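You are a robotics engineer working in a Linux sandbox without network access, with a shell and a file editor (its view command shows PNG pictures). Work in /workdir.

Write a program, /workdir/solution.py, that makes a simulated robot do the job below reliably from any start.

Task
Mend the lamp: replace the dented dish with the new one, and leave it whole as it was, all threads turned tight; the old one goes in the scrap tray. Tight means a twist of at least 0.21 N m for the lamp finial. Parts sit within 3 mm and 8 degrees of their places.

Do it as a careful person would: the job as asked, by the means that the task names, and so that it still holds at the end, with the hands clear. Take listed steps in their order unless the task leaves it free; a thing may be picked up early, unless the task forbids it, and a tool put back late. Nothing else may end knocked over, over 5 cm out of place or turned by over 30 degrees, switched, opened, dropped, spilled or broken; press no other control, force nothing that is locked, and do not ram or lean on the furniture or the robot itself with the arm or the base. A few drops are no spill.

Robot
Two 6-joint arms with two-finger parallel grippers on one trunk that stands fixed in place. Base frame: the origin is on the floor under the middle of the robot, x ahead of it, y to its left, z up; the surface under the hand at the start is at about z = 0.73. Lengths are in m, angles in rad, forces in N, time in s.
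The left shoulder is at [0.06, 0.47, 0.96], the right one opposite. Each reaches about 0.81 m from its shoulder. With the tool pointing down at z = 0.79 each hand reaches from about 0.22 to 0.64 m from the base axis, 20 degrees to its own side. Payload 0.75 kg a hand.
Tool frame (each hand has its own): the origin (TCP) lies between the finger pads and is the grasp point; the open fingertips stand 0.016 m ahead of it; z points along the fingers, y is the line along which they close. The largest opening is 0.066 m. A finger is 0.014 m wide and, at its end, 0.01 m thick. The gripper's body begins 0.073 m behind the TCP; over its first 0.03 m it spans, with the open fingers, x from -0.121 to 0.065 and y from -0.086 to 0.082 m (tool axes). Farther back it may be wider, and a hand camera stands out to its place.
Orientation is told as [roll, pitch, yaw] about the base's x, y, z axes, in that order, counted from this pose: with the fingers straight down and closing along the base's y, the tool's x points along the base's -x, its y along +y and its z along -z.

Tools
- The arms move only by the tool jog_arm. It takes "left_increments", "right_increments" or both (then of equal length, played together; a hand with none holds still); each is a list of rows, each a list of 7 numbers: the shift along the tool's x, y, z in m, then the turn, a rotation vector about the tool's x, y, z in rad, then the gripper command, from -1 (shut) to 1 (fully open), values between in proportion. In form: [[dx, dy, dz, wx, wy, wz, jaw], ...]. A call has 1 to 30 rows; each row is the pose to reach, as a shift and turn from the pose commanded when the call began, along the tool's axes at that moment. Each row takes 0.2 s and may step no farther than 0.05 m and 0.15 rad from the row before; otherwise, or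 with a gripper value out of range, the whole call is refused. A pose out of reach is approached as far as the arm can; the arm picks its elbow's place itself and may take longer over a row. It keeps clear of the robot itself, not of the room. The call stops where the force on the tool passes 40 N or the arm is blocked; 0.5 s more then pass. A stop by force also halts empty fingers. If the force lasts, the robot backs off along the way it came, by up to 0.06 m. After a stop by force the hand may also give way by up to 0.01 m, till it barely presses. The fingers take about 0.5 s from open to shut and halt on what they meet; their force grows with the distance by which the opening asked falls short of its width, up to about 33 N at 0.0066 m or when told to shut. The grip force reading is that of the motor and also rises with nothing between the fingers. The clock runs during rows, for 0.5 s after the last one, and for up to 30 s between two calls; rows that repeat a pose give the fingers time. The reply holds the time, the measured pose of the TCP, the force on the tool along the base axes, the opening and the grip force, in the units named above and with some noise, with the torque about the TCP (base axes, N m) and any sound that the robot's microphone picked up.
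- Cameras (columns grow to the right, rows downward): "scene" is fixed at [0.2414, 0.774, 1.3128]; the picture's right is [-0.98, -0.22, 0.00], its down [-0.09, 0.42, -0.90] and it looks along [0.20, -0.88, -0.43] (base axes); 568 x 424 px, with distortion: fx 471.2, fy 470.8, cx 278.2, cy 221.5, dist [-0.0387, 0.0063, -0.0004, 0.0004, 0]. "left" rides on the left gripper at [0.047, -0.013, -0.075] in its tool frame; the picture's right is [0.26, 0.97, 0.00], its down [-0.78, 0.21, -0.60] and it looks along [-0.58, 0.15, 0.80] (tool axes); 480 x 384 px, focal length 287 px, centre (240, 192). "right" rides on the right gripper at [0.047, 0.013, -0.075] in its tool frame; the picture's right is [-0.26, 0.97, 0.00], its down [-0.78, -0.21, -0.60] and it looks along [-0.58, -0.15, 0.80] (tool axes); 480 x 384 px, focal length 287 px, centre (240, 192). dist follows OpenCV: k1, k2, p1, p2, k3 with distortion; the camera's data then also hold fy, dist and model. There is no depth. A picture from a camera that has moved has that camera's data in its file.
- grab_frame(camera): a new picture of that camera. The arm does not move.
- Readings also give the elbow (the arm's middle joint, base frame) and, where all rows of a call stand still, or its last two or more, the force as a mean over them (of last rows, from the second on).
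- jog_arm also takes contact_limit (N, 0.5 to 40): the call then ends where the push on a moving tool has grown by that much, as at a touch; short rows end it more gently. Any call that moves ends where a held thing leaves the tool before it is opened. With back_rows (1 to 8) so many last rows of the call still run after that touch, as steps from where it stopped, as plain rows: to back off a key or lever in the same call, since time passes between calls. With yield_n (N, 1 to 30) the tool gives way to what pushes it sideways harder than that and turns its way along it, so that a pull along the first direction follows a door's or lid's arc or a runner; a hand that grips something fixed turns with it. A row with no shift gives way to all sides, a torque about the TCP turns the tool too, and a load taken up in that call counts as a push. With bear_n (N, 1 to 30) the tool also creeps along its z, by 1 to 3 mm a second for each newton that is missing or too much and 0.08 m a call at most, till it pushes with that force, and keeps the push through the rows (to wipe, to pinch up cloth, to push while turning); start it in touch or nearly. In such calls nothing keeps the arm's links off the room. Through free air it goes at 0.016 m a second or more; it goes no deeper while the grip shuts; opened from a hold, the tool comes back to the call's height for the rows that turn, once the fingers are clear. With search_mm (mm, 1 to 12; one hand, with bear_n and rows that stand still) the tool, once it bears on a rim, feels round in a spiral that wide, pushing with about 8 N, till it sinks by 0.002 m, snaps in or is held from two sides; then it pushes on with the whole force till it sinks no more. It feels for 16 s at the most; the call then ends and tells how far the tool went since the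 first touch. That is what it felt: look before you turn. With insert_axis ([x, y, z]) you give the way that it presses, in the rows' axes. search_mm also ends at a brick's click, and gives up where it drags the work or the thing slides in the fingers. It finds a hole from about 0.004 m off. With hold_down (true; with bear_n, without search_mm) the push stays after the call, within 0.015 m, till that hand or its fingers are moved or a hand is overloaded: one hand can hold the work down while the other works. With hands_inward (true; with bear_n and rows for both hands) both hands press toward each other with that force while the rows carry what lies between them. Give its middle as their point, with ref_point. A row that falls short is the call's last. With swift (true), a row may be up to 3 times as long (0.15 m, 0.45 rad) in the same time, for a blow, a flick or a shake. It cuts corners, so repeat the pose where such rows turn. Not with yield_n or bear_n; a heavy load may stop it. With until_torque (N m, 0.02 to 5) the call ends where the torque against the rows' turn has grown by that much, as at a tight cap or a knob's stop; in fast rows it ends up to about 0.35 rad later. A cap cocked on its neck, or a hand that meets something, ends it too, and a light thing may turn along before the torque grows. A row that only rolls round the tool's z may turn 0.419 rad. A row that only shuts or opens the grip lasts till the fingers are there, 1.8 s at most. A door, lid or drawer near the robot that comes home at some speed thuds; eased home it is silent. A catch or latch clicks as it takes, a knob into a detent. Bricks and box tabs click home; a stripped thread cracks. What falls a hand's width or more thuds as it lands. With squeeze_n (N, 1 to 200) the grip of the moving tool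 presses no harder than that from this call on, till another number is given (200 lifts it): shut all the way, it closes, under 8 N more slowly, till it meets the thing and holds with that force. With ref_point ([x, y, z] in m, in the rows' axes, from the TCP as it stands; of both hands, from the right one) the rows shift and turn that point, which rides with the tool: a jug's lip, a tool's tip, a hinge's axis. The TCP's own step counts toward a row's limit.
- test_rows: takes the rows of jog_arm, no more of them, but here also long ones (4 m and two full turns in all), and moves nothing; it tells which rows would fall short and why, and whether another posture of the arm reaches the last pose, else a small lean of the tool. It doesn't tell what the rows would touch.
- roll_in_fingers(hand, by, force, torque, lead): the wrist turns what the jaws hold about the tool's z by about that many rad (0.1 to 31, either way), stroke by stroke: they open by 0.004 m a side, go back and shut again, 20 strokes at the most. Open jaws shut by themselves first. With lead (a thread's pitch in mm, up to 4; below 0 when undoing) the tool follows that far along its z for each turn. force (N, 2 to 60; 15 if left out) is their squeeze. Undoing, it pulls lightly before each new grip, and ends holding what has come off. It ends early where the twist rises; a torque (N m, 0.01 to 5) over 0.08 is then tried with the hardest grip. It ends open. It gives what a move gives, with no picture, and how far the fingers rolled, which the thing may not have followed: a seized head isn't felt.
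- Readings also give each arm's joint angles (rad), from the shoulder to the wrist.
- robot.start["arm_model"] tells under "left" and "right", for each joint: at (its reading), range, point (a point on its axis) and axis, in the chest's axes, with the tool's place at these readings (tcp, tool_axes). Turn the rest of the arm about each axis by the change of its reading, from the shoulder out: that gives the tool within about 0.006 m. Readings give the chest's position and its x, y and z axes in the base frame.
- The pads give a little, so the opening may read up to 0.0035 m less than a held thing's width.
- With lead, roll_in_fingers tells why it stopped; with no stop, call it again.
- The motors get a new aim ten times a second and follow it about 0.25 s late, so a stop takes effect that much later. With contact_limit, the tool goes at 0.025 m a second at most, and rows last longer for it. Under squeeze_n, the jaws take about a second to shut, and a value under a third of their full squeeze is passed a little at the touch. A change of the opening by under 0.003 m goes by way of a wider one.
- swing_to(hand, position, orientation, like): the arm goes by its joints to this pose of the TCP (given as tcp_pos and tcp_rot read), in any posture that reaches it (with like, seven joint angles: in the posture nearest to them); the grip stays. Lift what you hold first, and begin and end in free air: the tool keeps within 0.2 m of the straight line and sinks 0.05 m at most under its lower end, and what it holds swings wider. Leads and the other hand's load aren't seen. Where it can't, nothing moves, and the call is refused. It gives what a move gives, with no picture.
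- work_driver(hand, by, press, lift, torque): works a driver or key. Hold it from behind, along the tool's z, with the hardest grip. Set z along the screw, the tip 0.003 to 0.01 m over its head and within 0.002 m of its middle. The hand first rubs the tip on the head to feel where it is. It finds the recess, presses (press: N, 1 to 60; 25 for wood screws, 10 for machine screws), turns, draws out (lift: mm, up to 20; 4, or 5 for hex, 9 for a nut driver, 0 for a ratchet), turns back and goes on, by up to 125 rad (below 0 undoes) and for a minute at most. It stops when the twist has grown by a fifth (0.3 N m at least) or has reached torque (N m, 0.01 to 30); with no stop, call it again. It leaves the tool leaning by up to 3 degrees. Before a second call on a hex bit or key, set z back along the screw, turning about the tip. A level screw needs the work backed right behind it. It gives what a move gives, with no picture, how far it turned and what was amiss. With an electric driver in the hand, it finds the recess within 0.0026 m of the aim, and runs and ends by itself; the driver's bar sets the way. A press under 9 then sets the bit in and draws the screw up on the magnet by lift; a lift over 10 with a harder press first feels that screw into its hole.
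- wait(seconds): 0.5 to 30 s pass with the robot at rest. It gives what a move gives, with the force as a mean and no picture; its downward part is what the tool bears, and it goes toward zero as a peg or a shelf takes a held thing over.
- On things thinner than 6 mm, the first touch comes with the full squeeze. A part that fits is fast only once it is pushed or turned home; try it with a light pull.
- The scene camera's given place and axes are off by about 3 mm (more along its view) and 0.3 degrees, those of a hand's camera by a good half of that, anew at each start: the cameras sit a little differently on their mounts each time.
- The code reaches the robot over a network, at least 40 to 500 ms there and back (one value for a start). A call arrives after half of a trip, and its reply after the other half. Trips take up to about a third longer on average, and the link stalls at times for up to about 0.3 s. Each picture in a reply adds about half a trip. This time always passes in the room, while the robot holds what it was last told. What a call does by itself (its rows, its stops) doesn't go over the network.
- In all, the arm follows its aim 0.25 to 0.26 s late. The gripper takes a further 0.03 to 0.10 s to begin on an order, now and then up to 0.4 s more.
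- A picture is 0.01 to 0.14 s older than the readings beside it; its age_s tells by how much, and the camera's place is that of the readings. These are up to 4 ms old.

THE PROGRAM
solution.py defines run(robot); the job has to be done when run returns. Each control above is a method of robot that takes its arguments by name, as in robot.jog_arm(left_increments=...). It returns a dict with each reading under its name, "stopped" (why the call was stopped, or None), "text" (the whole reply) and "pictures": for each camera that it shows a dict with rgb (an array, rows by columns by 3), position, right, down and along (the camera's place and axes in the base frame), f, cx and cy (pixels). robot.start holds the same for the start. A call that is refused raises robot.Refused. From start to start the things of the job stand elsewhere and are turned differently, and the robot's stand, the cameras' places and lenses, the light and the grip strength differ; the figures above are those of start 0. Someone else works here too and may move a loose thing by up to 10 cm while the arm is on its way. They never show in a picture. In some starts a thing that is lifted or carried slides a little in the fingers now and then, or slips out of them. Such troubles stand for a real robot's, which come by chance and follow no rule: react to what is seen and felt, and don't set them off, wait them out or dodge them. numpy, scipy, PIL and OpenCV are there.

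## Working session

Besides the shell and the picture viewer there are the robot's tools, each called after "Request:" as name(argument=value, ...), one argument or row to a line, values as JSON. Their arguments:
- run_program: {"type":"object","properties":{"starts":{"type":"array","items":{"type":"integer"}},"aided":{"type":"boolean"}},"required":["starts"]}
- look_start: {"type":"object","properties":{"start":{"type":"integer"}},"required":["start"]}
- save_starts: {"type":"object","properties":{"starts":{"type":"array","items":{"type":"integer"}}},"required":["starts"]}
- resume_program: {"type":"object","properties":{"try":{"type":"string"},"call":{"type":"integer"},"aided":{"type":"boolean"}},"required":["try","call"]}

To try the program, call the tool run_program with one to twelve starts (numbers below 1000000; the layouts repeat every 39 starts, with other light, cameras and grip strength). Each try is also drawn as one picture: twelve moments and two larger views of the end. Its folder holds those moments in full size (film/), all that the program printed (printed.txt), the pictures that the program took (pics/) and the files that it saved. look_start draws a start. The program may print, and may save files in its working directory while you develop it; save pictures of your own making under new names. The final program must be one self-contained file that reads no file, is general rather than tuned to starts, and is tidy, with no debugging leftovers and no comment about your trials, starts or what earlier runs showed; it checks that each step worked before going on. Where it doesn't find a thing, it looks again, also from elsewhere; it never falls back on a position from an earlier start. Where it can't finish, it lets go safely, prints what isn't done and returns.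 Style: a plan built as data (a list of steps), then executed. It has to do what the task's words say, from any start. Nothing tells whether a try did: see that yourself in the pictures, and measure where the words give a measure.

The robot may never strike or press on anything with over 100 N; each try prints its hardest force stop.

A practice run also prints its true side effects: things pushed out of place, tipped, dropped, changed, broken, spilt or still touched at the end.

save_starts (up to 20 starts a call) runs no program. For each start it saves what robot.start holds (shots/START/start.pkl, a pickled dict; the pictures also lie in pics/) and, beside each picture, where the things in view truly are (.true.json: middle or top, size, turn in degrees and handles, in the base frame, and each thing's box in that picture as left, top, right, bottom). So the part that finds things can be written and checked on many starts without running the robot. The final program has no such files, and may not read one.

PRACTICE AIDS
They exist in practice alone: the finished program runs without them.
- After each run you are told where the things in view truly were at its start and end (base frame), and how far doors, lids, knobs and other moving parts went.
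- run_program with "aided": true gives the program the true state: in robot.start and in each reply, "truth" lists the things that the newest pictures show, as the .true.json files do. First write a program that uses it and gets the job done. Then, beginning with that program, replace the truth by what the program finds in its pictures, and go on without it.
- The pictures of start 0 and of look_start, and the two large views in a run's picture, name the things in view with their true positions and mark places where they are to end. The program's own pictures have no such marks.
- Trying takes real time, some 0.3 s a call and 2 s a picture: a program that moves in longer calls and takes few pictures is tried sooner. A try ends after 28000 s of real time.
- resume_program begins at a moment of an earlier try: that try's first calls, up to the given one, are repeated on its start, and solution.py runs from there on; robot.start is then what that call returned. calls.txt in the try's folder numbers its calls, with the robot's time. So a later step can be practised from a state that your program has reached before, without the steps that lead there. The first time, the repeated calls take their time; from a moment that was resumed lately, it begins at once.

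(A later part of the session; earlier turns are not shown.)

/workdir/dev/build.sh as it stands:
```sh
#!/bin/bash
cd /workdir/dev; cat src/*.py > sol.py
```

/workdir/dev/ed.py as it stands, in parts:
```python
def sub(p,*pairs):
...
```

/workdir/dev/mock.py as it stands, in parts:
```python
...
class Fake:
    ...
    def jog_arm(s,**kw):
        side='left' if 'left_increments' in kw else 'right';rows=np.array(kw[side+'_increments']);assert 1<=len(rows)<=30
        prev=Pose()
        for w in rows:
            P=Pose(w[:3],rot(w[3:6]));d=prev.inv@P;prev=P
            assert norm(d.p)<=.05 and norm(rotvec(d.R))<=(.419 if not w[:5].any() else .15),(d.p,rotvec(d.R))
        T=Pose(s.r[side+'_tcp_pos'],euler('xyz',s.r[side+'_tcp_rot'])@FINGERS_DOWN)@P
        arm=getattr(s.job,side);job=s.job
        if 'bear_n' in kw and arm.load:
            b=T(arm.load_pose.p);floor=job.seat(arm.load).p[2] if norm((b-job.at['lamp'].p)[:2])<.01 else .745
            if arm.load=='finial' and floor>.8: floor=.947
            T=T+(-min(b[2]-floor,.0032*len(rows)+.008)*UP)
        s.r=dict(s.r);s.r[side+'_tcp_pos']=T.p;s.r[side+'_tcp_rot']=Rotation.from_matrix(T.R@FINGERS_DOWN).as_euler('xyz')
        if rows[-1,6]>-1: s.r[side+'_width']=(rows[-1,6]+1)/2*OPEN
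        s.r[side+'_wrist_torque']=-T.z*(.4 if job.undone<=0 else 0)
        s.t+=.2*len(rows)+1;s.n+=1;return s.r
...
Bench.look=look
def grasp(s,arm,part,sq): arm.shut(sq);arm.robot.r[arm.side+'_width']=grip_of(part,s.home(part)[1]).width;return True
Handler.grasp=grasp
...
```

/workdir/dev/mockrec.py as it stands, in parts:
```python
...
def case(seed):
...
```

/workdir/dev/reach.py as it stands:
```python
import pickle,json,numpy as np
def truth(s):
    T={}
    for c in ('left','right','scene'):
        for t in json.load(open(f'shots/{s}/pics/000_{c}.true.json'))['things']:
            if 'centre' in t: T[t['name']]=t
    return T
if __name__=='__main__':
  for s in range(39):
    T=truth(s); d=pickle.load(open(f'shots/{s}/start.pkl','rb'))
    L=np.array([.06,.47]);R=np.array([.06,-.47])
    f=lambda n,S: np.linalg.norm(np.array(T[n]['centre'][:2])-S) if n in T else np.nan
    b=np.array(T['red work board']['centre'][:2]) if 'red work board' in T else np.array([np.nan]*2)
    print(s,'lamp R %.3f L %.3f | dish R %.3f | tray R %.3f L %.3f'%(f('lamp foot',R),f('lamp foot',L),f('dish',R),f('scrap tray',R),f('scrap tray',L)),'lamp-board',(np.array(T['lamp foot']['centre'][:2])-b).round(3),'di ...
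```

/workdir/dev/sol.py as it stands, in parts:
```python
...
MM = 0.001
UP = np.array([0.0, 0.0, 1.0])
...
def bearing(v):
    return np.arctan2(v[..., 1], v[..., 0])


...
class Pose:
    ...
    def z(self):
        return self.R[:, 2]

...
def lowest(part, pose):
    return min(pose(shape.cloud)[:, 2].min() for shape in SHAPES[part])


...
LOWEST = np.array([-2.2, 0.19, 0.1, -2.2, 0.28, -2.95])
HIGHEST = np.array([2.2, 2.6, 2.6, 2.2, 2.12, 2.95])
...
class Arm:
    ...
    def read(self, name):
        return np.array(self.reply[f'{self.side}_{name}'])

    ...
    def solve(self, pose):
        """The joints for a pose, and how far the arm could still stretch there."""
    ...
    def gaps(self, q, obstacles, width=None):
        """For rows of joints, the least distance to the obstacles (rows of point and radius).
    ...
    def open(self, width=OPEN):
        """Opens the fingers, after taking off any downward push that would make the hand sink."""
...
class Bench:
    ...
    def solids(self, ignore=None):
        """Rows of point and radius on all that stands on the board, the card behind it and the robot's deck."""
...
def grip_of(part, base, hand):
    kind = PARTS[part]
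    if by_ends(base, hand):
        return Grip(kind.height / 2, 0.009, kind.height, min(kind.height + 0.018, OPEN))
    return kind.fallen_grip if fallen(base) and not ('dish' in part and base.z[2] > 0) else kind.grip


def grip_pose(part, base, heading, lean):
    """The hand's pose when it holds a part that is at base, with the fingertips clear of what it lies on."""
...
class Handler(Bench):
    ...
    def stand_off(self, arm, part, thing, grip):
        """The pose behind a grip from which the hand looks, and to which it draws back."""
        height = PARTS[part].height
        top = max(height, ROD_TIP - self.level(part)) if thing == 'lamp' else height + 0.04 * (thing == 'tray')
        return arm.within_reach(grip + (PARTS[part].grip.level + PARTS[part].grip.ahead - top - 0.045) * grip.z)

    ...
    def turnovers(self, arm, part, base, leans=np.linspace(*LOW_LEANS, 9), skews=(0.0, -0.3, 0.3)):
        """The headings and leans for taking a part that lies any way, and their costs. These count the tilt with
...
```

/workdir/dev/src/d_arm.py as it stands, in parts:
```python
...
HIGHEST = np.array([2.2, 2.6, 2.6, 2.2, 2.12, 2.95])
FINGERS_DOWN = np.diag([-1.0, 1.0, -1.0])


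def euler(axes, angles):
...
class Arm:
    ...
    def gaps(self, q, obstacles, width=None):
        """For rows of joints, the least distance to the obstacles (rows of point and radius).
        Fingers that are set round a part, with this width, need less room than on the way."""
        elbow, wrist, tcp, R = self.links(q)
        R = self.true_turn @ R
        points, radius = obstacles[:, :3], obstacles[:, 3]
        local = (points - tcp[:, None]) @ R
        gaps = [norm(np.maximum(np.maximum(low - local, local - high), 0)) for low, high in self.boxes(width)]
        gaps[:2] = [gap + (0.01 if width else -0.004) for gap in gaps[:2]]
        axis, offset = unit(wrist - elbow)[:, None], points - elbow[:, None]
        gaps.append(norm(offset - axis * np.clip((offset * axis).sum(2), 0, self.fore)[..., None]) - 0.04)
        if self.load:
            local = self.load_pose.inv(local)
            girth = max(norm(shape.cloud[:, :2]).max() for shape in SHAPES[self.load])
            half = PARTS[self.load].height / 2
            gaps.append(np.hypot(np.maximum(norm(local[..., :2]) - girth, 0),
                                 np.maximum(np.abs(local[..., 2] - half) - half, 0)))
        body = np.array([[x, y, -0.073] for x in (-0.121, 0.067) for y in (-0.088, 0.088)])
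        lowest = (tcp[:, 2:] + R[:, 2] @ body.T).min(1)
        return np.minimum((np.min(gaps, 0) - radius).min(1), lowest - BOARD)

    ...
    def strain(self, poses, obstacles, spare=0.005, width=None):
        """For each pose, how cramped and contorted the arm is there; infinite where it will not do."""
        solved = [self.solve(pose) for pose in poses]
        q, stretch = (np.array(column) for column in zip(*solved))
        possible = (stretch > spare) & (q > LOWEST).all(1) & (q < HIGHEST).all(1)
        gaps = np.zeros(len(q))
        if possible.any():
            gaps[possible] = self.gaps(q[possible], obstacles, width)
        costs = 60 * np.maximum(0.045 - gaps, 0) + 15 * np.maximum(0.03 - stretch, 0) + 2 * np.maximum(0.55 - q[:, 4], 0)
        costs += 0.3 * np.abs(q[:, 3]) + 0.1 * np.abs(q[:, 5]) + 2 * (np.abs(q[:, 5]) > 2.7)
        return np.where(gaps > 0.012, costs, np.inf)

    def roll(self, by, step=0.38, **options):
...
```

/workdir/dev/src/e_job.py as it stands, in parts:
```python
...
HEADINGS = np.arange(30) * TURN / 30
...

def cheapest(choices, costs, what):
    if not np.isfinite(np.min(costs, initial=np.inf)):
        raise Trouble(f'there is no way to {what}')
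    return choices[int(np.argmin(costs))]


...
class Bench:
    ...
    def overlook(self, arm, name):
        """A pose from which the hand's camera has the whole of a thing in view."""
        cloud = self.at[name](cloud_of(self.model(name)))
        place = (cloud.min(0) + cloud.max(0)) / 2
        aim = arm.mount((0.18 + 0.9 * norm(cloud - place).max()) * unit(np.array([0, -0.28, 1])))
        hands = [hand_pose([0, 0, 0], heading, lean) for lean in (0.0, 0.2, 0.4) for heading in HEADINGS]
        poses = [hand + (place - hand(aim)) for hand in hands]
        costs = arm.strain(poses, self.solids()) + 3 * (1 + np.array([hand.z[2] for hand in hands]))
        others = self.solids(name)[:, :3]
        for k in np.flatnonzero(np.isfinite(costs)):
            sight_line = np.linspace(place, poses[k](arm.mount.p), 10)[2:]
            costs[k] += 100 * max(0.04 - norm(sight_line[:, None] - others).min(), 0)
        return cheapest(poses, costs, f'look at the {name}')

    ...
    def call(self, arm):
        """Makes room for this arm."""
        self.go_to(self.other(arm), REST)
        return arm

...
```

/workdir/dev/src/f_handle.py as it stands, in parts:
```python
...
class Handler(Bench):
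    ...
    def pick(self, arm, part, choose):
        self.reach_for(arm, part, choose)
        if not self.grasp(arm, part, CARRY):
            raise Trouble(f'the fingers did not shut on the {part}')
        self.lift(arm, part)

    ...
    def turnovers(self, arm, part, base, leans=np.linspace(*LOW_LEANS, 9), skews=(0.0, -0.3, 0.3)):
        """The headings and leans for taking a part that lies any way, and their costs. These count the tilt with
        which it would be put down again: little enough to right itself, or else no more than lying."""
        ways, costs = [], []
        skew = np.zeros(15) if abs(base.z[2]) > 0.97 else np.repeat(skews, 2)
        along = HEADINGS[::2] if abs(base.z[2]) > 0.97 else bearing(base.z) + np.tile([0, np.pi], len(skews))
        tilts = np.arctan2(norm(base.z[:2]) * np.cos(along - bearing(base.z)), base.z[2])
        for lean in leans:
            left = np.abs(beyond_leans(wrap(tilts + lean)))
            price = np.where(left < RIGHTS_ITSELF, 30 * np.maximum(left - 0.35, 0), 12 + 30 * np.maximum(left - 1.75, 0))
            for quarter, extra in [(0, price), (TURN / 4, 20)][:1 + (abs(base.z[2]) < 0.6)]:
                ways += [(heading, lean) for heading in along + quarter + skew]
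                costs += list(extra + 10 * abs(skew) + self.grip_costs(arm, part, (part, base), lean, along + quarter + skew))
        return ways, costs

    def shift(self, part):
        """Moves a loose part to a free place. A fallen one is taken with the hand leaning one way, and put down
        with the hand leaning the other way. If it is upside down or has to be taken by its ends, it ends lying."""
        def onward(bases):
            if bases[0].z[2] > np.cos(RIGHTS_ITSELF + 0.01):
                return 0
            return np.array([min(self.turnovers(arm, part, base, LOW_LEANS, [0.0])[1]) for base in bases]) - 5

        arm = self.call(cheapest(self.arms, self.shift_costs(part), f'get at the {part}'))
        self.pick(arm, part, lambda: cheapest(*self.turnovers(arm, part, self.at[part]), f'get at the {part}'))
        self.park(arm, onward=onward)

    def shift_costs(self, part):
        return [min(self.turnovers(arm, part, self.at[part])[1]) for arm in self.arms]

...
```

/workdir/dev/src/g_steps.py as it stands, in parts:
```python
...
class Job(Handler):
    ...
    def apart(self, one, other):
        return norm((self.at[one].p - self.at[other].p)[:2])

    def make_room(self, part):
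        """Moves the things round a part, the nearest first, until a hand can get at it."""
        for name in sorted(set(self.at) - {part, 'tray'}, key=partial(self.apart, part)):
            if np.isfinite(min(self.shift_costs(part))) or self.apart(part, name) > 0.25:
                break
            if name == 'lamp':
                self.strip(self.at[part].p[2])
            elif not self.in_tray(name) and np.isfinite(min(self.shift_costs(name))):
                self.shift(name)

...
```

```bash
cd /workdir; sed -i 's/grip_of(part,s.home(part)\[1\]).width/grip_of(part,s.home(part)[1],arm.tool).width/' dev/mock.py; sed -i 's/for lean in (0.0, 0.2, 0.4) for heading in HEADINGS\]/for lean in (0.0, 0.2, 0.4, 0.7) for heading in HEADINGS]/' dev/src/e_job.py; bash dev/build.sh
(OMP_NUM_THREADS=1 timeout 560 python dev/mockrec.py "range(0,200,2)" > /tmp/f1.txt 2>&1 &  OMP_NUM_THREADS=1 timeout 560 python dev/mockrec.py "range(1,200,2)" > /tmp/f2.txt 2>&1; wait); cat /tmp/f1.txt /tmp/f2.txt | cut -c1-330
```

```text
FAIL 0 L31 collar r0.077 b6 tilt 0.0 yaw 329 at 0.52 0.05 there is no way to get at the collar sho:l0.20 ^10 [0.32 0.29 gap 67] den:l0.20 ^34 [0.47 0.23 gap -132] new:r0.01 [0.49 -0.16 gap 100] fin:l0.17 [0.32 0.17 gap 69] {'lamp': array([0.45, 0.04]), 'tray': array([0.47, 0.23]), 'collar': array([0.52, 0.05]), 'short stem': arr
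FAIL 2 L30 finial r0.108 b33 tilt 1.7 yaw 262 at 0.47 0.10 the finial ends -0.017 m above its place col:l0.00 ^10 [0.32 0.25 gap 48] sho:l0.00 ^10 [0.32 0.18 gap 31] den:l0.00 ^34 [0.47 0.25 gap -132] fin:l0.18 [0.59 0.32 gap 48] {'lamp': array([0.38, 0.04]), 'tray': array([0.47, 0.25]), 'new dish': array([ 0.39, -0.29]), 'colla
ok   4 L26 short stem r0.114 b29 tilt 1.6 yaw 136 at 0.45 0.04 cpu 14 den:l0.10 sho:l0.35
FAIL 6 L16 collar r0.090 b135 tilt 3.1 yaw 228 at 0.35 0.07 the collar ends -0.020 m above its place sho:r0.30 ^10 [0.46 -0.25 gap 80] den:l0.20 ^10 [0.42 0.21 gap -132] col:l0.35 [0.28 0.02 gap 53] {'lamp': array([0.41, 0.01]), 'tray': array([0.42, 0.21]), 'new dish': array([ 0.32, -0.14]), 'finial': array([ 0.49, -0.14]), 'sho
FAIL 8 L26 finial r0.174 b284 tilt 1.7 yaw 141 at 0.39 -0.18 the finial ends -0.016 m above its place fin:r0.18 [0.47 -0.19 gap 46] {'lamp': array([ 0.35, -0.01]), 'tray': array([0.46, 0.25]), 'new dish': array([ 0.43, -0.3 ])}
FAIL 10 L28 short stem r0.108 b54 tilt 1.6 yaw 49 at 0.54 0.02 the short stem ends -0.016 m above its place den:l0.70 ^10 [0.47 0.17 gap -132] sho:l0.51 [0.32 0.12 gap 59] {'lamp': array([ 0.47, -0.07]), 'tray': array([0.47, 0.17]), 'new dish': array([ 0.33, -0.31]), 'finial': array([ 0.56, -0.22]), 'collar': array([ 0.49, -0.31
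FAIL 12 L22 finial r0.150 b65 tilt 1.7 yaw 83 at 0.58 0.03 the finial ends -0.015 m above its place col:r0.20 ^10 [0.52 -0.31 gap 118] sho:r0.20 ^10 [0.41 -0.36 gap 72] den:r0.20 ^10 [0.35 0.01 gap 91] den:l0.00 [0.46 0.23 gap -132] fin:l0.68 [0.51 0.09 gap 57] {'lamp': array([ 0.51, -0.11]), 'tray': array([0.46, 0.23]), 'new di
FAIL 14 L5 short stem r0.103 b310 tilt 1.6 yaw 197 at 0.40 -0.22 the short stem ends -0.016 m above its place den:r0.40 ^33 [0.41 0.09 gap -132] sho:r0.52 [0.37 -0.48 gap 40] {'lamp': array([ 0.33, -0.14]), 'tray': array([0.41, 0.09]), 'new dish': array([ 0.43, -0.34]), 'finial': array([ 0.29, -0.31]), 'collar': array([ 0.31, -0
ok   16 L19 collar r0.079 b125 tilt 0.0 yaw 8 at 0.33 0.04 cpu 22 sho:r0.10 den:l0.30 col:l0.35
FAIL 18 L34 collar r0.203 b44 tilt 3.1 yaw 265 at 0.44 0.16 there is no way to put the collar down col:l0.35 {'lamp': array([0.3 , 0.02]), 'tray': array([0.36, 0.26]), 'new dish': array([ 0.36, -0.22]), 'finial': array([0.46, 0.11])}
FAIL 20 L34 finial r0.080 b188 tilt 0.0 yaw 26 at 0.22 0.00 there is no way to get at the finial col:l0.00 ^51 [0.46 0.11 gap 79] sho:l0.00 ^10 [0.24 0.18 gap 52] den:l0.00 ^10 [0.36 0.26 gap -132] sho:l0.18 [0.24 0.18 gap 52] {'lamp': array([0.3 , 0.02]), 'tray': array([0.36, 0.26]), 'new dish': array([ 0.36, -0.22]), 'finial':
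ok   22 L28 collar r0.079 b235 tilt 0.0 yaw 356 at 0.43 -0.13 cpu 20 sho:r0.20 den:l0.70 col:r0.35
ok   24 L14 finial r0.220 b315 tilt 1.7 yaw 267 at 0.50 -0.34 cpu 7 fin:r0.52
FAIL 26 L31 collar r0.078 b257 tilt 3.1 yaw 197 at 0.43 -0.04 the collar ends -0.016 m above its place sho:l0.20 ^10 [0.32 0.29 gap 67] den:l0.20 ^34 [0.47 0.23 gap -132] col:r0.35 [0.36 -0.30 gap 97] {'lamp': array([0.45, 0.04]), 'tray': array([0.47, 0.23]), 'new dish': array([ 0.42, -0.14]), 'finial': array([0.34, 0.18]), 'sho
ok   28 L24 short stem r0.088 b315 tilt 0.0 yaw 192 at 0.37 -0.01 cpu 9 den:l0.00 sho:r0.35
FAIL 30 L3 finial r0.079 b213 tilt 0.0 yaw 312 at 0.29 -0.14 there is no way to get at the finial col:r0.00 ^51 [0.49 -0.23 gap 64] sho:r0.00 ^9 [0.29 -0.28 gap 49] den:l0.50 ^10 [0.42 0.25 gap -132] sho:r0.01 [0.29 -0.26 gap 66] col:r0.17 [0.50 -0.21 gap 89] new:r0.01 [0.42 -0.32 gap 66] {'lamp': array([ 0.36, -0.1 ]), 'tray': 
FAIL 32 L33 finial r0.185 b116 tilt 1.7 yaw 350 at 0.29 -0.01 the finial ends -0.017 m above its place fin:r0.35 [0.55 -0.18 gap 101] {'lamp': array([ 0.37, -0.18]), 'tray': array([0.47, 0.1 ]), 'new dish': array([ 0.36, -0.37])}
ok   34 L2 finial r0.160 b234 tilt 0.0 yaw 284 at 0.21 -0.02 cpu 0
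ok   36 L14 finial r0.161 b51 tilt 1.7 yaw 147 at 0.45 -0.06 cpu 9 fin:r0.52
Could not inspect the collar: there is no way to look at the collar
FAIL 1 L17 collar r0.142 b342 tilt 0.0 yaw 152 at 0.62 0.05 inspect {'lamp': array([0.48, 0.1 ]), 'tray': array([0.46, 0.31]), 'new dish': array([ 0.48, -0.07]), 'finial': array([0.33, 0.16])}
ok   3 L30 finial r0.107 b210 tilt 0.0 yaw 156 at 0.28 -0.02 cpu 25 col:l0.00 sho:l0.00 den:l0.00 fin:l0.01
FAIL 5 L24 short stem r0.210 b103 tilt 1.6 yaw 138 at 0.26 0.26 the short stem ends -0.016 m above its place sho:l0.01 [0.23 0.34 gap 41] {'lamp': array([0.31, 0.06]), 'tray': array([0.36, 0.31]), 'new dish': array([ 0.34, -0.12]), 'finial': array([0.24, 0.22]), 'collar': array([0.45, 0.18])}
FAIL 7 L35 collar r0.110 b2 tilt 3.1 yaw 287 at 0.58 -0.14 there is no way to get at the collar sho:r0.00 ^10 [0.48 -0.38 gap 78] den:r0.00 ^9 [0.37 0.00 gap 73] den:l0.00 [0.46 0.19 gap -132] fin:r0.34 [0.56 -0.30 gap 78] {'lamp': array([ 0.47, -0.15]), 'tray': array([0.46, 0.19]), 'new dish': array([ 0.34, -0.33]), 'collar': a
ok   9 L15 short stem r0.099 b280 tilt 1.6 yaw 330 at 0.36 -0.15 cpu 15 den:l0.30 sho:r0.35
ok   11 L4 finial r0.099 b10 tilt 1.7 yaw 334 at 0.43 -0.03 cpu 27 col:r0.00 sho:r0.00 den:l0.30 fin:r0.35
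ok   13 L34 short stem r0.113 b221 tilt 1.6 yaw 328 at 0.21 -0.06 cpu 17 den:l0.00 sho:r0.85
FAIL 15 L35 short stem r0.142 b259 tilt 1.6 yaw 165 at 0.45 -0.29 the short stem ends -0.015 m above its place sho:r0.18 [0.31 -0.17 gap 87] {'lamp': array([ 0.47, -0.15]), 'tray': array([0.46, 0.19]), 'new dish': array([ 0.34, -0.33]), 'finial': array([ 0.56, -0.3 ]), 'collar': array([ 0.49, -0.38])}
ok   17 L27 short stem r0.097 b133 tilt 0.0 yaw 139 at 0.31 -0.05 cpu 19 den:l0.70 sho:r0.52
FAIL 19 L21 collar r0.166 b22 tilt 3.1 yaw 259 at 0.55 -0.07 there is no way to get at the collar sho:r0.00 ^45 [0.49 -0.39 gap 78] den:l0.80 ^31 [0.41 0.20 gap -132] fin:r0.17 [0.50 -0.27 gap 80] {'lamp': array([ 0.39, -0.14]), 'tray': array([0.41, 0.2 ]), 'new dish': array([ 0.35, -0.34]), 'collar': array([ 0.55, -0.07]), 'sho
ok   21 L11 short stem r0.113 b243 tilt 1.6 yaw 242 at 0.39 -0.06 cpu 17 den:l0.20 sho:r0.35
ok   23 L1 short stem r0.139 b41 tilt 0.0 yaw 307 at 0.52 0.13 cpu 0
ok   25 L18 finial r0.084 b132 tilt 0.0 yaw 70 at 0.32 0.07 cpu 24 col:r0.20 sho:r0.20 den:l0.10 fin:l0.35
FAIL 27 L0 short stem r0.080 b116 tilt 1.6 yaw 284 at 0.37 -0.05 the short stem ends -0.016 m above its place den:l0.70 ^10 [0.51 0.16 gap -132] sho:r0.35 [0.42 -0.40 gap 69] {'lamp': array([ 0.4 , -0.13]), 'tray': array([0.51, 0.16]), 'new dish': array([ 0.57, -0.16]), 'finial': array([ 0.41, -0.3 ]), 'collar': array([ 0.53, -0
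FAIL 29 L35 finial r0.096 b95 tilt 1.7 yaw 7 at 0.46 -0.05 the finial ends -0.017 m above its place col:r0.00 ^10 [0.50 -0.35 gap 80] sho:r0.00 ^10 [0.31 -0.18 gap 82] den:r0.00 ^9 [0.34 0.02 gap 52] den:l0.00 [0.46 0.19 gap -132] fin:r0.52 [0.46 -0.44 gap 58] {'lamp': array([ 0.47, -0.15]), 'tray': array([0.46, 0.19]), 'new dis
FAIL 31 L20 short stem r0.102 b170 tilt 1.6 yaw 14 at 0.32 -0.10 the short stem ends -0.016 m above its place den:l0.70 ^10 [0.37 0.20 gap -132] sho:r0.01 [0.24 -0.27 gap 63] {'lamp': array([ 0.42, -0.11]), 'tray': array([0.37, 0.2 ]), 'new dish': array([ 0.37, -0.32]), 'finial': array([ 0.26, -0.17]), 'collar': array([ 0.23, -0
FAIL 33 L33 collar r0.083 b186 tilt 3.1 yaw 18 at 0.29 -0.19 there is no way to get at the collar sho:r0.00 ^46 [0.51 -0.42 gap 81] den:r0.60 ^32 [0.47 0.10 gap -132] new:r0.01 [0.38 -0.39 gap 63] fin:r0.17 [0.50 -0.30 gap 85] {'lamp': array([ 0.37, -0.18]), 'tray': array([0.47, 0.1 ]), 'collar': array([ 0.29, -0.19]), 'short st
ok   35 L3 collar r0.112 b341 tilt 0.0 yaw 0 at 0.47 -0.14 cpu 22 sho:r0.00 den:l0.50 col:r0.01
ok   37 L5 short stem r0.128 b253 tilt 0.0 yaw 162 at 0.29 -0.27 cpu 19 den:r0.40 sho:r0.01
FAIL 39 L38 collar r0.080 b110 tilt 3.1 yaw 285 at 0.43 0.02 the collar ends -0.020 m above its place sho:r0.20 ^10 [0.50 -0.34 gap 80] den:l0.60 ^10 [0.47 0.13 gap -132] col:l0.35 [0.31 0.17 gap 56] {'lamp': array([ 0.45, -0.06]), 'tray': array([0.47, 0.13]), 'new dish': array([ 0.34, -0.32]), 'finial': array([ 0.51, -0.22]), '
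FAIL 41 L24 short stem r0.178 b224 tilt 1.6 yaw 310 at 0.18 -0.07 there is no way to get at the short stem den:l0.00 ^10 [0.36 0.31 gap -132] new:r0.17 [0.34 -0.15 gap 99] {'lamp': array([0.31, 0.06]), 'tray': array([0.36, 0.31]), 'finial': array([0.24, 0.22]), 'collar': array([0.45, 0.18]), 'short stem': array([ 0.17, -0.05]), 
FAIL 43 L18 collar r0.076 b302 tilt 3.1 yaw 81 at 0.41 -0.06 the collar ends -0.016 m above its place sho:r0.20 ^10 [0.51 -0.27 gap 81] den:l0.10 ^10 [0.47 0.25 gap -132] col:r0.68 ^9 [0.48 -0.34 gap 31] {'lamp': array([0.37, 0.  ]), 'tray': array([0.47, 0.25]), 'new dish': array([ 0.35, -0.3 ]), 'finial': array([ 0.53, -0.16]),
```

```bash
cd /workdir; python - <<'E'
s=open('dev/mock.py').read()
s=s.replace("            T=T+(-min(b[2]-floor,","            if floor==.745: b[2]=lowest(arm.load,T@arm.load_pose)\n            T=T+(-min(b[2]-floor,")
open('dev/mock.py','w').write(s)
E
cat > /tmp/why.py <<'E'
import sys; sys.path.insert(0,'/workdir/dev')
from mockrec import *
def why(job,part):
    base=job.at[part];S=job.solids(part)
    for arm in job.arms:
        ways,_=job.turnovers(arm,part,base);best=[]
        for h,l in ways:
            g=grip_pose(part,base,h,l);q,st=arm.solve(g);q2,st2=arm.solve(g+.03*UP);so=job.stand_off(arm,part,part,g);q3,st3=arm.solve(so)
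            ok=all(((x>LOWEST)&(x<HIGHEST)).all() for x in (q,q2)) and min(st,st2)>.015
            if ok:
                w=grip_of(part,base,g).opening
                best.append((min(arm.gaps(np.array([q,q2]),S,w)),arm.gaps(q3[None],S)[0],((q3>LOWEST)&(q3<HIGHEST)).all(),np.degrees(h),l,q,S[np.argmin([arm.gaps(q[None],s[None],w)[0] for s in S]) if 0 else 0]))
        best.sort(key=lambda b:-b[0]);print(' ',arm.side,len(best),'reachable')
        for b in best[:4]:
            q=b[5];w=grip_of(part,base,grip_pose(part,base,np.radians(b[3]),b[4])).opening
            k=np.argmin([arm.gaps(q[None],s[None],w)[0] for s in S])
            print('    gap %.1f standoff %.1f %s h %.0f lean %.2f'%(b[0]*1e3,b[1]*1e3,*b[2:5]),q,'nearest',S[k,:3])
for s in eval(sys.argv[1]):
    job=case(s);part=list(job.astray)[0]
    if part in job.at: why(job,part)
E
(OMP_NUM_THREADS=1 timeout 500 python /tmp/why.py "[0,20,30,18]" > /tmp/f1.txt 2>&1 &  OMP_NUM_THREADS=1 timeout 500 python /tmp/why.py "[7,19,33,41]" > /tmp/f2.txt 2>&1; wait); cat /tmp/f1.txt /tmp/f2.txt | cut -c1-150
```

```text
FAIL 0 L31 collar r0.077 b6 tilt 0.0 yaw 329 at 0.52 0.05 there is no way to get at the collar sho:l0.20 ^10 [0.32 0.29 gap 67] den:l0.20 ^34 [0.47 0.
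  left 28 reachable
    gap 4.1 standoff 22.3 True h 72 lean -0.52 [-0.58  0.19  0.45 -0.54  1.21 -1.67] nearest [0.51 0.2  0.77]
    gap 0.0 standoff 5.8 True h 96 lean -0.52 [-0.62  0.38  0.84 -0.53  0.82 -1.98] nearest [0.44 0.04 0.86]
    gap 0.0 standoff -1.5 True h 120 lean -0.52 [-0.68  0.47  1.02 -0.34  0.55 -2.53] nearest [0.44 0.05 0.84]
    gap 0.0 standoff -4.0 True h 144 lean -0.52 [-0.76  0.49  1.05  0.14  0.49  2.9 ] nearest [0.44 0.05 0.83]
  right 5 reachable
    gap 0.0 standoff -4.0 True h 24 lean 0.68 [ 0.94  0.23  0.6  -0.53  0.66  0.85] nearest [0.44 0.05 0.8 ]
    gap 0.0 standoff -4.0 True h 48 lean 0.68 [ 0.84  0.3   0.74 -0.01  0.45  0.01] nearest [0.44 0.05 0.79]
    gap 0.0 standoff 0.0 True h 72 lean 0.68 [ 0.75  0.24  0.61  0.52  0.65 -0.83] nearest [0.46 0.05 0.8 ]
    gap 0.0 standoff -4.0 True h 24 lean 0.85 [ 0.96  0.28  0.79 -0.97  0.49  1.29] nearest [0.45 0.06 0.78]
FAIL 20 L34 finial r0.080 b188 tilt 0.0 yaw 26 at 0.22 0.00 there is no way to get at the finial col:l0.00 ^51 [0.46 0.11 gap 79] sho:l0.00 ^10 [0.24 
  left 114 reachable
    gap 3.3 standoff 14.2 True h 192 lean -0.01 [-1.25  0.63  1.25  0.01  0.95  1.68] nearest [0.28 0.02 0.84]
    gap 3.2 standoff 10.7 True h 168 lean -0.01 [-1.25  0.63  1.25  0.01  0.94  2.1 ] nearest [0.28 0.02 0.84]
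    gap 2.4 standoff 17.6 True h 192 lean -0.18 [-1.32  0.63  1.27  0.22  0.94  1.48] nearest [0.17 0.04 0.82]
    gap 0.5 standoff 16.7 True h 168 lean -0.18 [-1.31  0.67  1.35  0.22  0.82  1.9 ] nearest [ 0.17 -0.04  0.82]
  right 111 reachable
    gap 3.3 standoff 14.2 True h 192 lean -0.01 [ 1.25  0.6   1.2  -0.01  0.97 -2.1 ] nearest [0.28 0.02 0.84]
    gap 3.2 standoff 10.7 True h 168 lean -0.01 [ 1.25  0.6   1.2  -0.01  0.97 -1.68] nearest [0.28 0.02 0.84]
    gap 2.4 standoff 17.6 True h 192 lean -0.18 [ 1.32  0.65  1.3  -0.21  0.85 -1.9 ] nearest [0.17 0.04 0.82]
    gap 0.5 standoff 16.7 True h 168 lean -0.18 [ 1.32  0.61  1.21 -0.22  0.97 -1.49] nearest [ 0.17 -0.04  0.82]
FAIL 30 L3 finial r0.079 b213 tilt 0.0 yaw 312 at 0.29 -0.14 there is no way to get at the finial col:r0.00 ^51 [0.49 -0.23 gap 64] sho:r0.00 ^9 [0.29
  left 20 reachable
    gap 0.0 standoff -4.0 True h 72 lean -0.52 [-1.1   0.26  0.59 -0.46  0.91 -2.13] nearest [ 0.35 -0.09  0.81]
    gap 0.0 standoff 0.0 True h 96 lean -0.52 [-1.16  0.36  0.81 -0.25  0.64 -2.67] nearest [ 0.35 -0.09  0.83]
    gap 0.0 standoff 16.8 True h 120 lean -0.52 [-1.24  0.37  0.83  0.17  0.61  2.84] nearest [ 0.17 -0.08  0.82]
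    gap 0.0 standoff 16.7 True h 144 lean -0.52 [-1.31  0.29  0.66  0.44  0.83  2.23] nearest [ 0.17 -0.12  0.82]
  right 116 reachable
    gap 10.0 standoff 38.8 True h 264 lean -0.35 [0.85 0.94 1.95 0.64 0.34 1.94] nearest [ 0.32 -0.14  0.75]
    gap 3.2 standoff 10.2 True h 216 lean -0.01 [ 0.95  0.85  1.7  -0.    0.71 -2.82] nearest [ 0.35 -0.11  0.84]
    gap 3.2 standoff 5.8 True h 192 lean -0.01 [ 0.95  0.85  1.7  -0.01  0.72 -2.39] nearest [ 0.35 -0.11  0.84]
    gap 2.4 standoff 37.3 True h 288 lean -0.52 [0.71 0.88 1.91 1.02 0.57 1.08] nearest [ 0.36 -0.1   0.86]
FAIL 18 L34 collar r0.203 b44 tilt 3.1 yaw 265 at 0.44 0.16 there is no way to put the collar down col:l0.35 {'lamp': array([0.3 , 0.02]), 'tray': arr
FAIL 7 L35 collar r0.110 b2 tilt 3.1 yaw 287 at 0.58 -0.14 there is no way to get at the collar sho:r0.00 ^10 [0.48 -0.38 gap 78] den:r0.00 ^9 [0.37 0
  left 0 reachable
  right 34 reachable
    gap 3.7 standoff 18.9 True h 264 lean -0.35 [0.46 0.3  0.63 0.33 1.07 2.  ] nearest [ 0.67 -0.2   0.82]
    gap 2.6 standoff 15.0 True h 72 lean 0.68 [ 0.39  0.44  1.05  0.87  0.68 -1.48] nearest [ 0.49 -0.15  0.84]
    gap 2.1 standoff 15.0 True h 72 lean 0.34 [ 0.48  0.35  0.72  0.28  0.97 -0.91] nearest [ 0.49 -0.15  0.83]
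    gap 1.9 standoff 12.9 True h 0 lean 0.17 [ 0.59  0.23  0.47 -0.1   1.2   0.62] nearest [ 0.69 -0.2   0.86]
FAIL 19 L21 collar r0.166 b22 tilt 3.1 yaw 259 at 0.55 -0.07 there is no way to get at the collar sho:r0.00 ^45 [0.49 -0.39 gap 78] den:l0.80 ^31 [0.4
  left 0 reachable
  right 27 reachable
    gap 12.4 standoff 0.1 True h 48 lean 0.51 [ 0.65  0.47  1.04  0.18  0.51 -0.32] nearest [ 0.4  -0.12  0.84]
    gap 10.4 standoff 15.9 True h 336 lean 0.68 [ 0.89  0.22  0.58 -0.74  1.13  1.61] nearest [ 0.41 -0.12  0.78]
    gap 4.2 standoff 14.9 True h 72 lean 0.51 [ 0.58  0.41  0.92  0.48  0.72 -0.98] nearest [ 0.64 -0.08  0.86]
    gap 3.2 standoff 14.8 True h 72 lean 0.68 [ 0.55  0.45  1.07  0.85  0.57 -1.36] nearest [ 0.6  -0.2   0.79]
FAIL 33 L33 collar r0.083 b186 tilt 3.1 yaw 18 at 0.29 -0.19 there is no way to get at the collar sho:r0.00 ^46 [0.51 -0.42 gap 81] den:r0.60 ^32 [0.4
  left 5 reachable
    gap 0.0 standoff 0.0 True h 264 lean 0.68 [-1.13  0.22  0.58 -0.54  0.68  0.88] nearest [ 0.37 -0.18  0.86]
    gap 0.0 standoff 0.7 True h 288 lean 0.68 [-1.23  0.29  0.74 -0.04  0.45  0.06] nearest [ 0.37 -0.18  0.89]
    gap 0.0 standoff 0.0 True h 312 lean 0.68 [-1.32  0.24  0.62  0.52  0.63 -0.82] nearest [ 0.17 -0.16  0.82]
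    gap 0.0 standoff 2.9 True h 264 lean 0.85 [-1.11  0.27  0.78 -0.99  0.5   1.33] nearest [ 0.37 -0.18  0.87]
  right 111 reachable
    gap 11.3 standoff 13.4 True h 0 lean 0.51 [ 1.14  0.95  2.06 -1.14  0.51  2.17] nearest [ 0.17 -0.24  0.82]
    gap 3.3 standoff 14.6 True h 192 lean -0.01 [ 0.89  0.92  1.85 -0.01  0.64 -2.46] nearest [ 0.36 -0.18  0.84]
    gap 1.9 standoff 12.2 True h 168 lean -0.01 [ 0.89  0.92  1.85 -0.01  0.64 -2.04] nearest [ 0.36 -0.18  0.84]
    gap 1.2 standoff 3.0 True h 216 lean -0.01 [ 0.89  0.92  1.85 -0.    0.64 -2.88] nearest [ 0.36 -0.18  0.84]
FAIL 41 L24 short stem r0.178 b224 tilt 1.6 yaw 310 at 0.18 -0.07 there is no way to get at the short stem den:l0.00 ^10 [0.36 0.31 gap -132] new:r0.1
  left 74 reachable
    gap 0.0 standoff 9.3 True h 203 lean 0.51 [-1.17  0.43  0.93 -0.56  1.14  1.83] nearest [ 0.17 -0.04  0.82]
    gap 0.0 standoff -4.0 True h 130 lean -0.52 [-1.46  0.66  1.41  0.67  0.46  2.  ] nearest [ 0.17 -0.04  0.82]
    gap 0.0 standoff -4.0 True h 113 lean -0.52 [-1.4   0.69  1.47  0.39  0.3   2.58] nearest [ 0.17 -0.04  0.82]
    gap 0.0 standoff -4.0 True h 147 lean -0.52 [-1.51  0.61  1.3   0.7   0.67  1.7 ] nearest [ 0.17 -0.08  0.82]
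  right 104 reachable
    gap 7.1 standoff 0.0 True h 203 lean 0.68 [ 1.09  0.48  1.12  0.41  1.5  -2.6 ] nearest [0.29 0.05 0.84]
    gap 2.8 standoff 14.7 True h 147 lean 0.85 [ 0.9   0.67  1.66  1.06  1.03 -2.45] nearest [ 0.17 -0.12  0.82]
    gap 0.4 standoff 0.0 True h 203 lean 0.85 [ 1.06  0.36  0.97  0.48  1.69 -2.61] nearest [0.29 0.05 0.81]
    gap 0.0 standoff 9.3 True h 203 lean 0.51 [ 1.12  0.59  1.26  0.34  1.31 -2.57] nearest [ 0.17 -0.04  0.82]
```

```bash
cd /workdir/dev; cat > /tmp/e3.py <<'E'
from ed import sub
sub('d_arm.py',
('''FINGERS_DOWN = np.diag([-1.0, 1.0, -1.0])
''','''FINGERS_DOWN = np.diag([-1.0, 1.0, -1.0])
LAST_RESORT = 200     # a pose that costs this much leaves only a few millimetres round the hand
'''),
('''        gaps[:2] = [gap + (0.01 if width else -0.004) for gap in gaps[:2]]
''','''        gaps[:2] = [np.minimum(gap + 0.01, 6 * gap) if width else gap - 0.004 for gap in gaps[:2]]
'''),
('''        return np.where(gaps > 0.012, costs, np.inf)
''','''        return np.where(gaps > 0.002, costs + (gaps < 0.012) * LAST_RESORT * (16 - gaps / MM), np.inf)
'''),
)
sub('e_job.py',
('''def cheapest(choices, costs, what):
    if not np.isfinite(np.min(costs, initial=np.inf)):
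''','''def cheapest(choices, costs, what, limit=LAST_RESORT):
    if np.min(costs, initial=np.inf) >= limit:
'''))
sub('f_handle.py',
(('        ways, costs = [], []\n        skew','        tilts = np.arctan2'),'''        if abs(base.z[2]) > 0.97:
            along, skew = HEADINGS, 0.0
        else:
            along, skew = bearing(base.z) + np.tile([0, np.pi], len(skews)), np.repeat(skews, 2)
        ways, costs = [], []
'''),
('''        arm = self.call(cheapest(self.arms, self.shift_costs(part), f'get at the {part}'))
        self.pick(arm, part, lambda: cheapest(*self.turnovers(arm, part, self.at[part]), f'get at the {part}'))
''','''        arm = self.call(cheapest(self.arms, self.shift_costs(part), f'get at the {part}', np.inf))
        self.pick(arm, part, lambda: cheapest(*self.turnovers(arm, part, self.at[part]), f'get at the {part}', np.inf))
'''))
sub('g_steps.py',
("if np.isfinite(min(self.shift_costs(part))) or self.apart(part, name) > 0.25:","if self.apart(part, name) > 0.25 or min(self.shift_costs(part)) < LAST_RESORT:"),
("and np.isfinite(min(self.shift_costs(name))):","and min(self.shift_costs(name)) < LAST_RESORT:"))
E
PYTHONPATH=. python /tmp/e3.py && bash build.sh; cd ..
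(OMP_NUM_THREADS=1 timeout 570 python dev/mockrec.py "range(0,200,2)" > /tmp/f1.txt 2>&1 &  OMP_NUM_THREADS=1 timeout 570 python dev/mockrec.py "range(1,200,2)" > /tmp/f2.txt 2>&1; wait); cat /tmp/f1.txt /tmp/f2.txt | cut -c1-200
```

```text
FAIL 0 L31 collar r0.077 b6 tilt 0.0 yaw 329 at 0.52 0.05 there is no way to get at the collar sho:l0.20 ^10 [0.32 0.29 gap 67] den:l0.20 ^34 [0.47 0.23 gap -132] new:r0.16 [0.40 -0.16 gap 100] fin:l0
FAIL 2 L30 finial r0.108 b33 tilt 1.7 yaw 262 at 0.47 0.10 the finial cannot be stood up col:l0.00 ^10 [0.32 0.25 gap 48] sho:l0.00 ^10 [0.32 0.18 gap 31] den:l0.00 ^34 [0.47 0.25 gap -132] fin:l0.18 
ok   4 L26 short stem r0.114 b29 tilt 1.6 yaw 136 at 0.45 0.04 cpu 19 den:l0.10 sho:l0.35
ok   6 L16 collar r0.090 b135 tilt 3.1 yaw 228 at 0.35 0.07 cpu 68 sho:r0.30 den:l0.20 col:l0.35 col:l0.17 col:l0.52
ok   8 L26 finial r0.174 b284 tilt 1.7 yaw 141 at 0.39 -0.18 cpu 16 fin:r0.18 fin:r0.52
ok   10 L28 short stem r0.108 b54 tilt 1.6 yaw 49 at 0.54 0.02 cpu 19 den:l0.70 sho:l0.51 sho:l0.35
ok   12 L22 finial r0.150 b65 tilt 1.7 yaw 83 at 0.58 0.03 cpu 35 col:r0.20 sho:r0.20 den:r0.20 den:l0.00 fin:l0.68 fin:l0.52
ok   14 L5 short stem r0.103 b310 tilt 1.6 yaw 197 at 0.40 -0.22 cpu 44 den:r0.40 sho:r0.52 sho:r0.35
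Could not inspect the collar: there is no way to look at the collar
FAIL 1 L17 collar r0.142 b342 tilt 0.0 yaw 152 at 0.62 0.05 inspect {'lamp': array([0.48, 0.1 ]), 'tray': array([0.46, 0.31]), 'new dish': array([ 0.48, -0.07]), 'finial': array([0.33, 0.16])}
ok   3 L30 finial r0.107 b210 tilt 0.0 yaw 156 at 0.28 -0.02 cpu 31 col:l0.00 sho:l0.00 den:l0.00 fin:l0.01
FAIL 5 L24 short stem r0.210 b103 tilt 1.6 yaw 138 at 0.26 0.26 there is no way to put the short stem down sho:l0.01 [0.23 0.34 gap 41] sho:l0.52 {'lamp': array([0.31, 0.06]), 'tray': array([0.36, 0.3
ok   7 L35 collar r0.110 b2 tilt 3.1 yaw 287 at 0.58 -0.14 cpu 120 sho:r0.00 den:r0.00 den:l0.00 fin:r0.34 col:r0.35 col:r0.35
ok   9 L15 short stem r0.099 b280 tilt 1.6 yaw 330 at 0.36 -0.15 cpu 16 den:l0.30 sho:r0.35
ok   11 L4 finial r0.099 b10 tilt 1.7 yaw 334 at 0.43 -0.03 cpu 28 col:r0.00 sho:r0.00 den:l0.30 fin:r0.35
ok   13 L34 short stem r0.113 b221 tilt 1.6 yaw 328 at 0.21 -0.06 cpu 25 den:l0.00 sho:r0.85
ok   15 L35 short stem r0.142 b259 tilt 1.6 yaw 165 at 0.45 -0.29 cpu 21 sho:r0.18 sho:r0.52
ok   17 L27 short stem r0.097 b133 tilt 0.0 yaw 139 at 0.31 -0.05 cpu 22 den:l0.70 sho:r0.52
ok   19 L21 collar r0.166 b22 tilt 3.1 yaw 259 at 0.55 -0.07 cpu 202 sho:r0.00 den:l0.80 fin:r0.17 col:r0.68 col:r0.52 col:r0.35
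ok   21 L11 short stem r0.113 b243 tilt 1.6 yaw 242 at 0.39 -0.06 cpu 15 den:l0.20 sho:r0.35
ok   23 L1 short stem r0.139 b41 tilt 0.0 yaw 307 at 0.52 0.13 cpu 0
ok   25 L18 finial r0.084 b132 tilt 0.0 yaw 70 at 0.32 0.07 cpu 26 col:r0.20 sho:r0.20 den:l0.10 fin:l0.35
```

```bash
cd /workdir; grep -E "^FAIL (2|5) " /tmp/f1.txt /tmp/f2.txt | cut -c1-900; OMP_NUM_THREADS=1 timeout 500 python -m cProfile -s cumtime dev/mockrec.py "[6]" | head -50 | cut -c1-150
```

```text
/tmp/f1.txt:FAIL 2 L30 finial r0.108 b33 tilt 1.7 yaw 262 at 0.47 0.10 the finial cannot be stood up col:l0.00 ^10 [0.32 0.25 gap 48] sho:l0.00 ^10 [0.32 0.18 gap 31] den:l0.00 ^34 [0.47 0.25 gap -132] fin:l0.18 [0.59 0.32 gap 48] fin:l0.52 [0.59 0.32 gap 48] fin:l0.52 [0.59 0.32 gap 48] fin:l0.52 [0.59 0.32 gap 48] fin:l0.52 [0.59 0.32 gap 48] fin:l0.52 [0.59 0.32 gap 48] {'lamp': array([0.38, 0.04]), 'tray': array([0.47, 0.25]), 'new dish': array([ 0.39, -0.29]), 'collar': array([0.32, 0.25]), 'short stem': array([0.32, 0.18]), 'dented dish': array([0.47, 0.25]), 'finial': array([0.59, 0.32])}
/tmp/f2.txt:FAIL 5 L24 short stem r0.210 b103 tilt 1.6 yaw 138 at 0.26 0.26 there is no way to put the short stem down sho:l0.01 [0.23 0.34 gap 41] sho:l0.52 {'lamp': array([0.31, 0.06]), 'tray': array([0.36, 0.31]), 'new dish': array([ 0.34, -0.12]), 'finial': array([0.24, 0.22]), 'collar': array([0.45, 0.18])}
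ok   6 L16 collar r0.090 b135 tilt 3.1 yaw 228 at 0.35 0.07 cpu 63 sho:r0.30 den:l0.20 col:l0.35 col:l0.17 col:l0.52
         7195813 function calls (7181044 primitive calls) in 65.536 seconds

   Ordered by: cumulative time

   ncalls  tottime  percall  cumtime  percall filename:lineno(function)
    380/1    0.009    0.000   65.546   65.546 {built-in method builtins.exec}
        1    0.000    0.000   65.546   65.546 mockrec.py:1(<module>)
        1    0.001    0.001   64.407   64.407 mockrec.py:11(case)
        1    0.000    0.000   62.848   62.848 sol.py:1698(retrieve)
        3    0.001    0.000   45.818   15.273 sol.py:1326(shift)
        4    0.010    0.003   41.740   10.435 sol.py:1289(park)
     2997    0.254    0.000   35.436    0.012 sol.py:1098(grip_costs)
     8045   16.267    0.002   34.220    0.004 sol.py:562(gaps)
      690    0.196    0.000   31.810    0.046 sol.py:1309(turnovers)
       83    0.008    0.000   26.764    0.322 sol.py:1329(onward)
       23    0.002    0.000   24.037    1.045 sol.py:822(travel)
       23    0.010    0.000   23.849    1.037 sol.py:641(travel)
      779    0.332    0.000   23.269    0.030 sol.py:652(cost)
     8599    1.246    0.000   18.826    0.002 sol.py:676(strain)
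3163/3093    0.037    0.000   17.674    0.006 {built-in method builtins.sum}
     3156    2.596    0.001   16.711    0.005 sol.py:812(solids)
        1    0.000    0.000   15.135   15.135 sol.py:1679(strip)
     8991    0.141    0.000   13.216    0.001 sol.py:1101(<genexpr>)
   132899    0.425    0.000   12.558    0.000 sol.py:38(norm)
   132951    3.338    0.000   12.192    0.000 _linalg.py:2623(norm)
   244971   11.878    0.000   11.878    0.000 {method 'reduce' of 'numpy.ufunc' objects}
    18800    0.866    0.000   11.784    0.001 sol.py:266(cloud_of)
        7    0.000    0.000   11.128    1.590 sol.py:1126(visit)
    18800    0.429    0.000   10.309    0.001 _arraysetops_impl.py:145(unique)
        5    0.000    0.000   10.107    2.021 sol.py:1180(pick)
        5    0.000    0.000   10.001    2.000 sol.py:1146(reach_for)
        1    0.000    0.000    9.324    9.324 sol.py:1555(scrap)
    18800    1.205    0.000    7.765    0.000 _arraysetops_impl.py:348(_unique1d)
    30662    1.846    0.000    5.973    0.000 sol.py:513(solve)
    18800    5.869    0.000    5.869    0.000 {method 'argsort' of 'numpy.ndarray' objects}
        1    0.000    0.000    5.811    5.811 sol.py:1548(set_aside)
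        2    0.000    0.000    4.797    2.398 sol.py:1186(take)
        1    0.000    0.000    4.366    4.366 sol.py:1115(carrier)
        6    0.000    0.000    3.913    0.652 sol.py:1338(shift_costs)
        3    0.000    0.000    3.870    1.290 sol.py:1111(best_way)
        4    0.000    0.000    3.870    0.967 sol.py:1107(way_costs)
      110    0.003    0.000    3.869    0.035 sol.py:1109(<genexpr>)
    68579    3.075    0.000    3.784    0.000 sol.py:462(euler)
        3    0.001    0.000    3.698    1.233 sol.py:988(inspect)
        5    0.000    0.000    3.622    0.724 mockrec.py:5(sd3)
        5    0.000    0.000    3.621    0.724 mock.py:51(sd2)
        5    0.000    0.000    3.620    0.724 sol.py:1255(set_down)
       15    0.000    0.000    3.392    0.226 sol.py:964(go_to)
     9053    0.690    0.000    3.378    0.000 sol.py:528(links)
```

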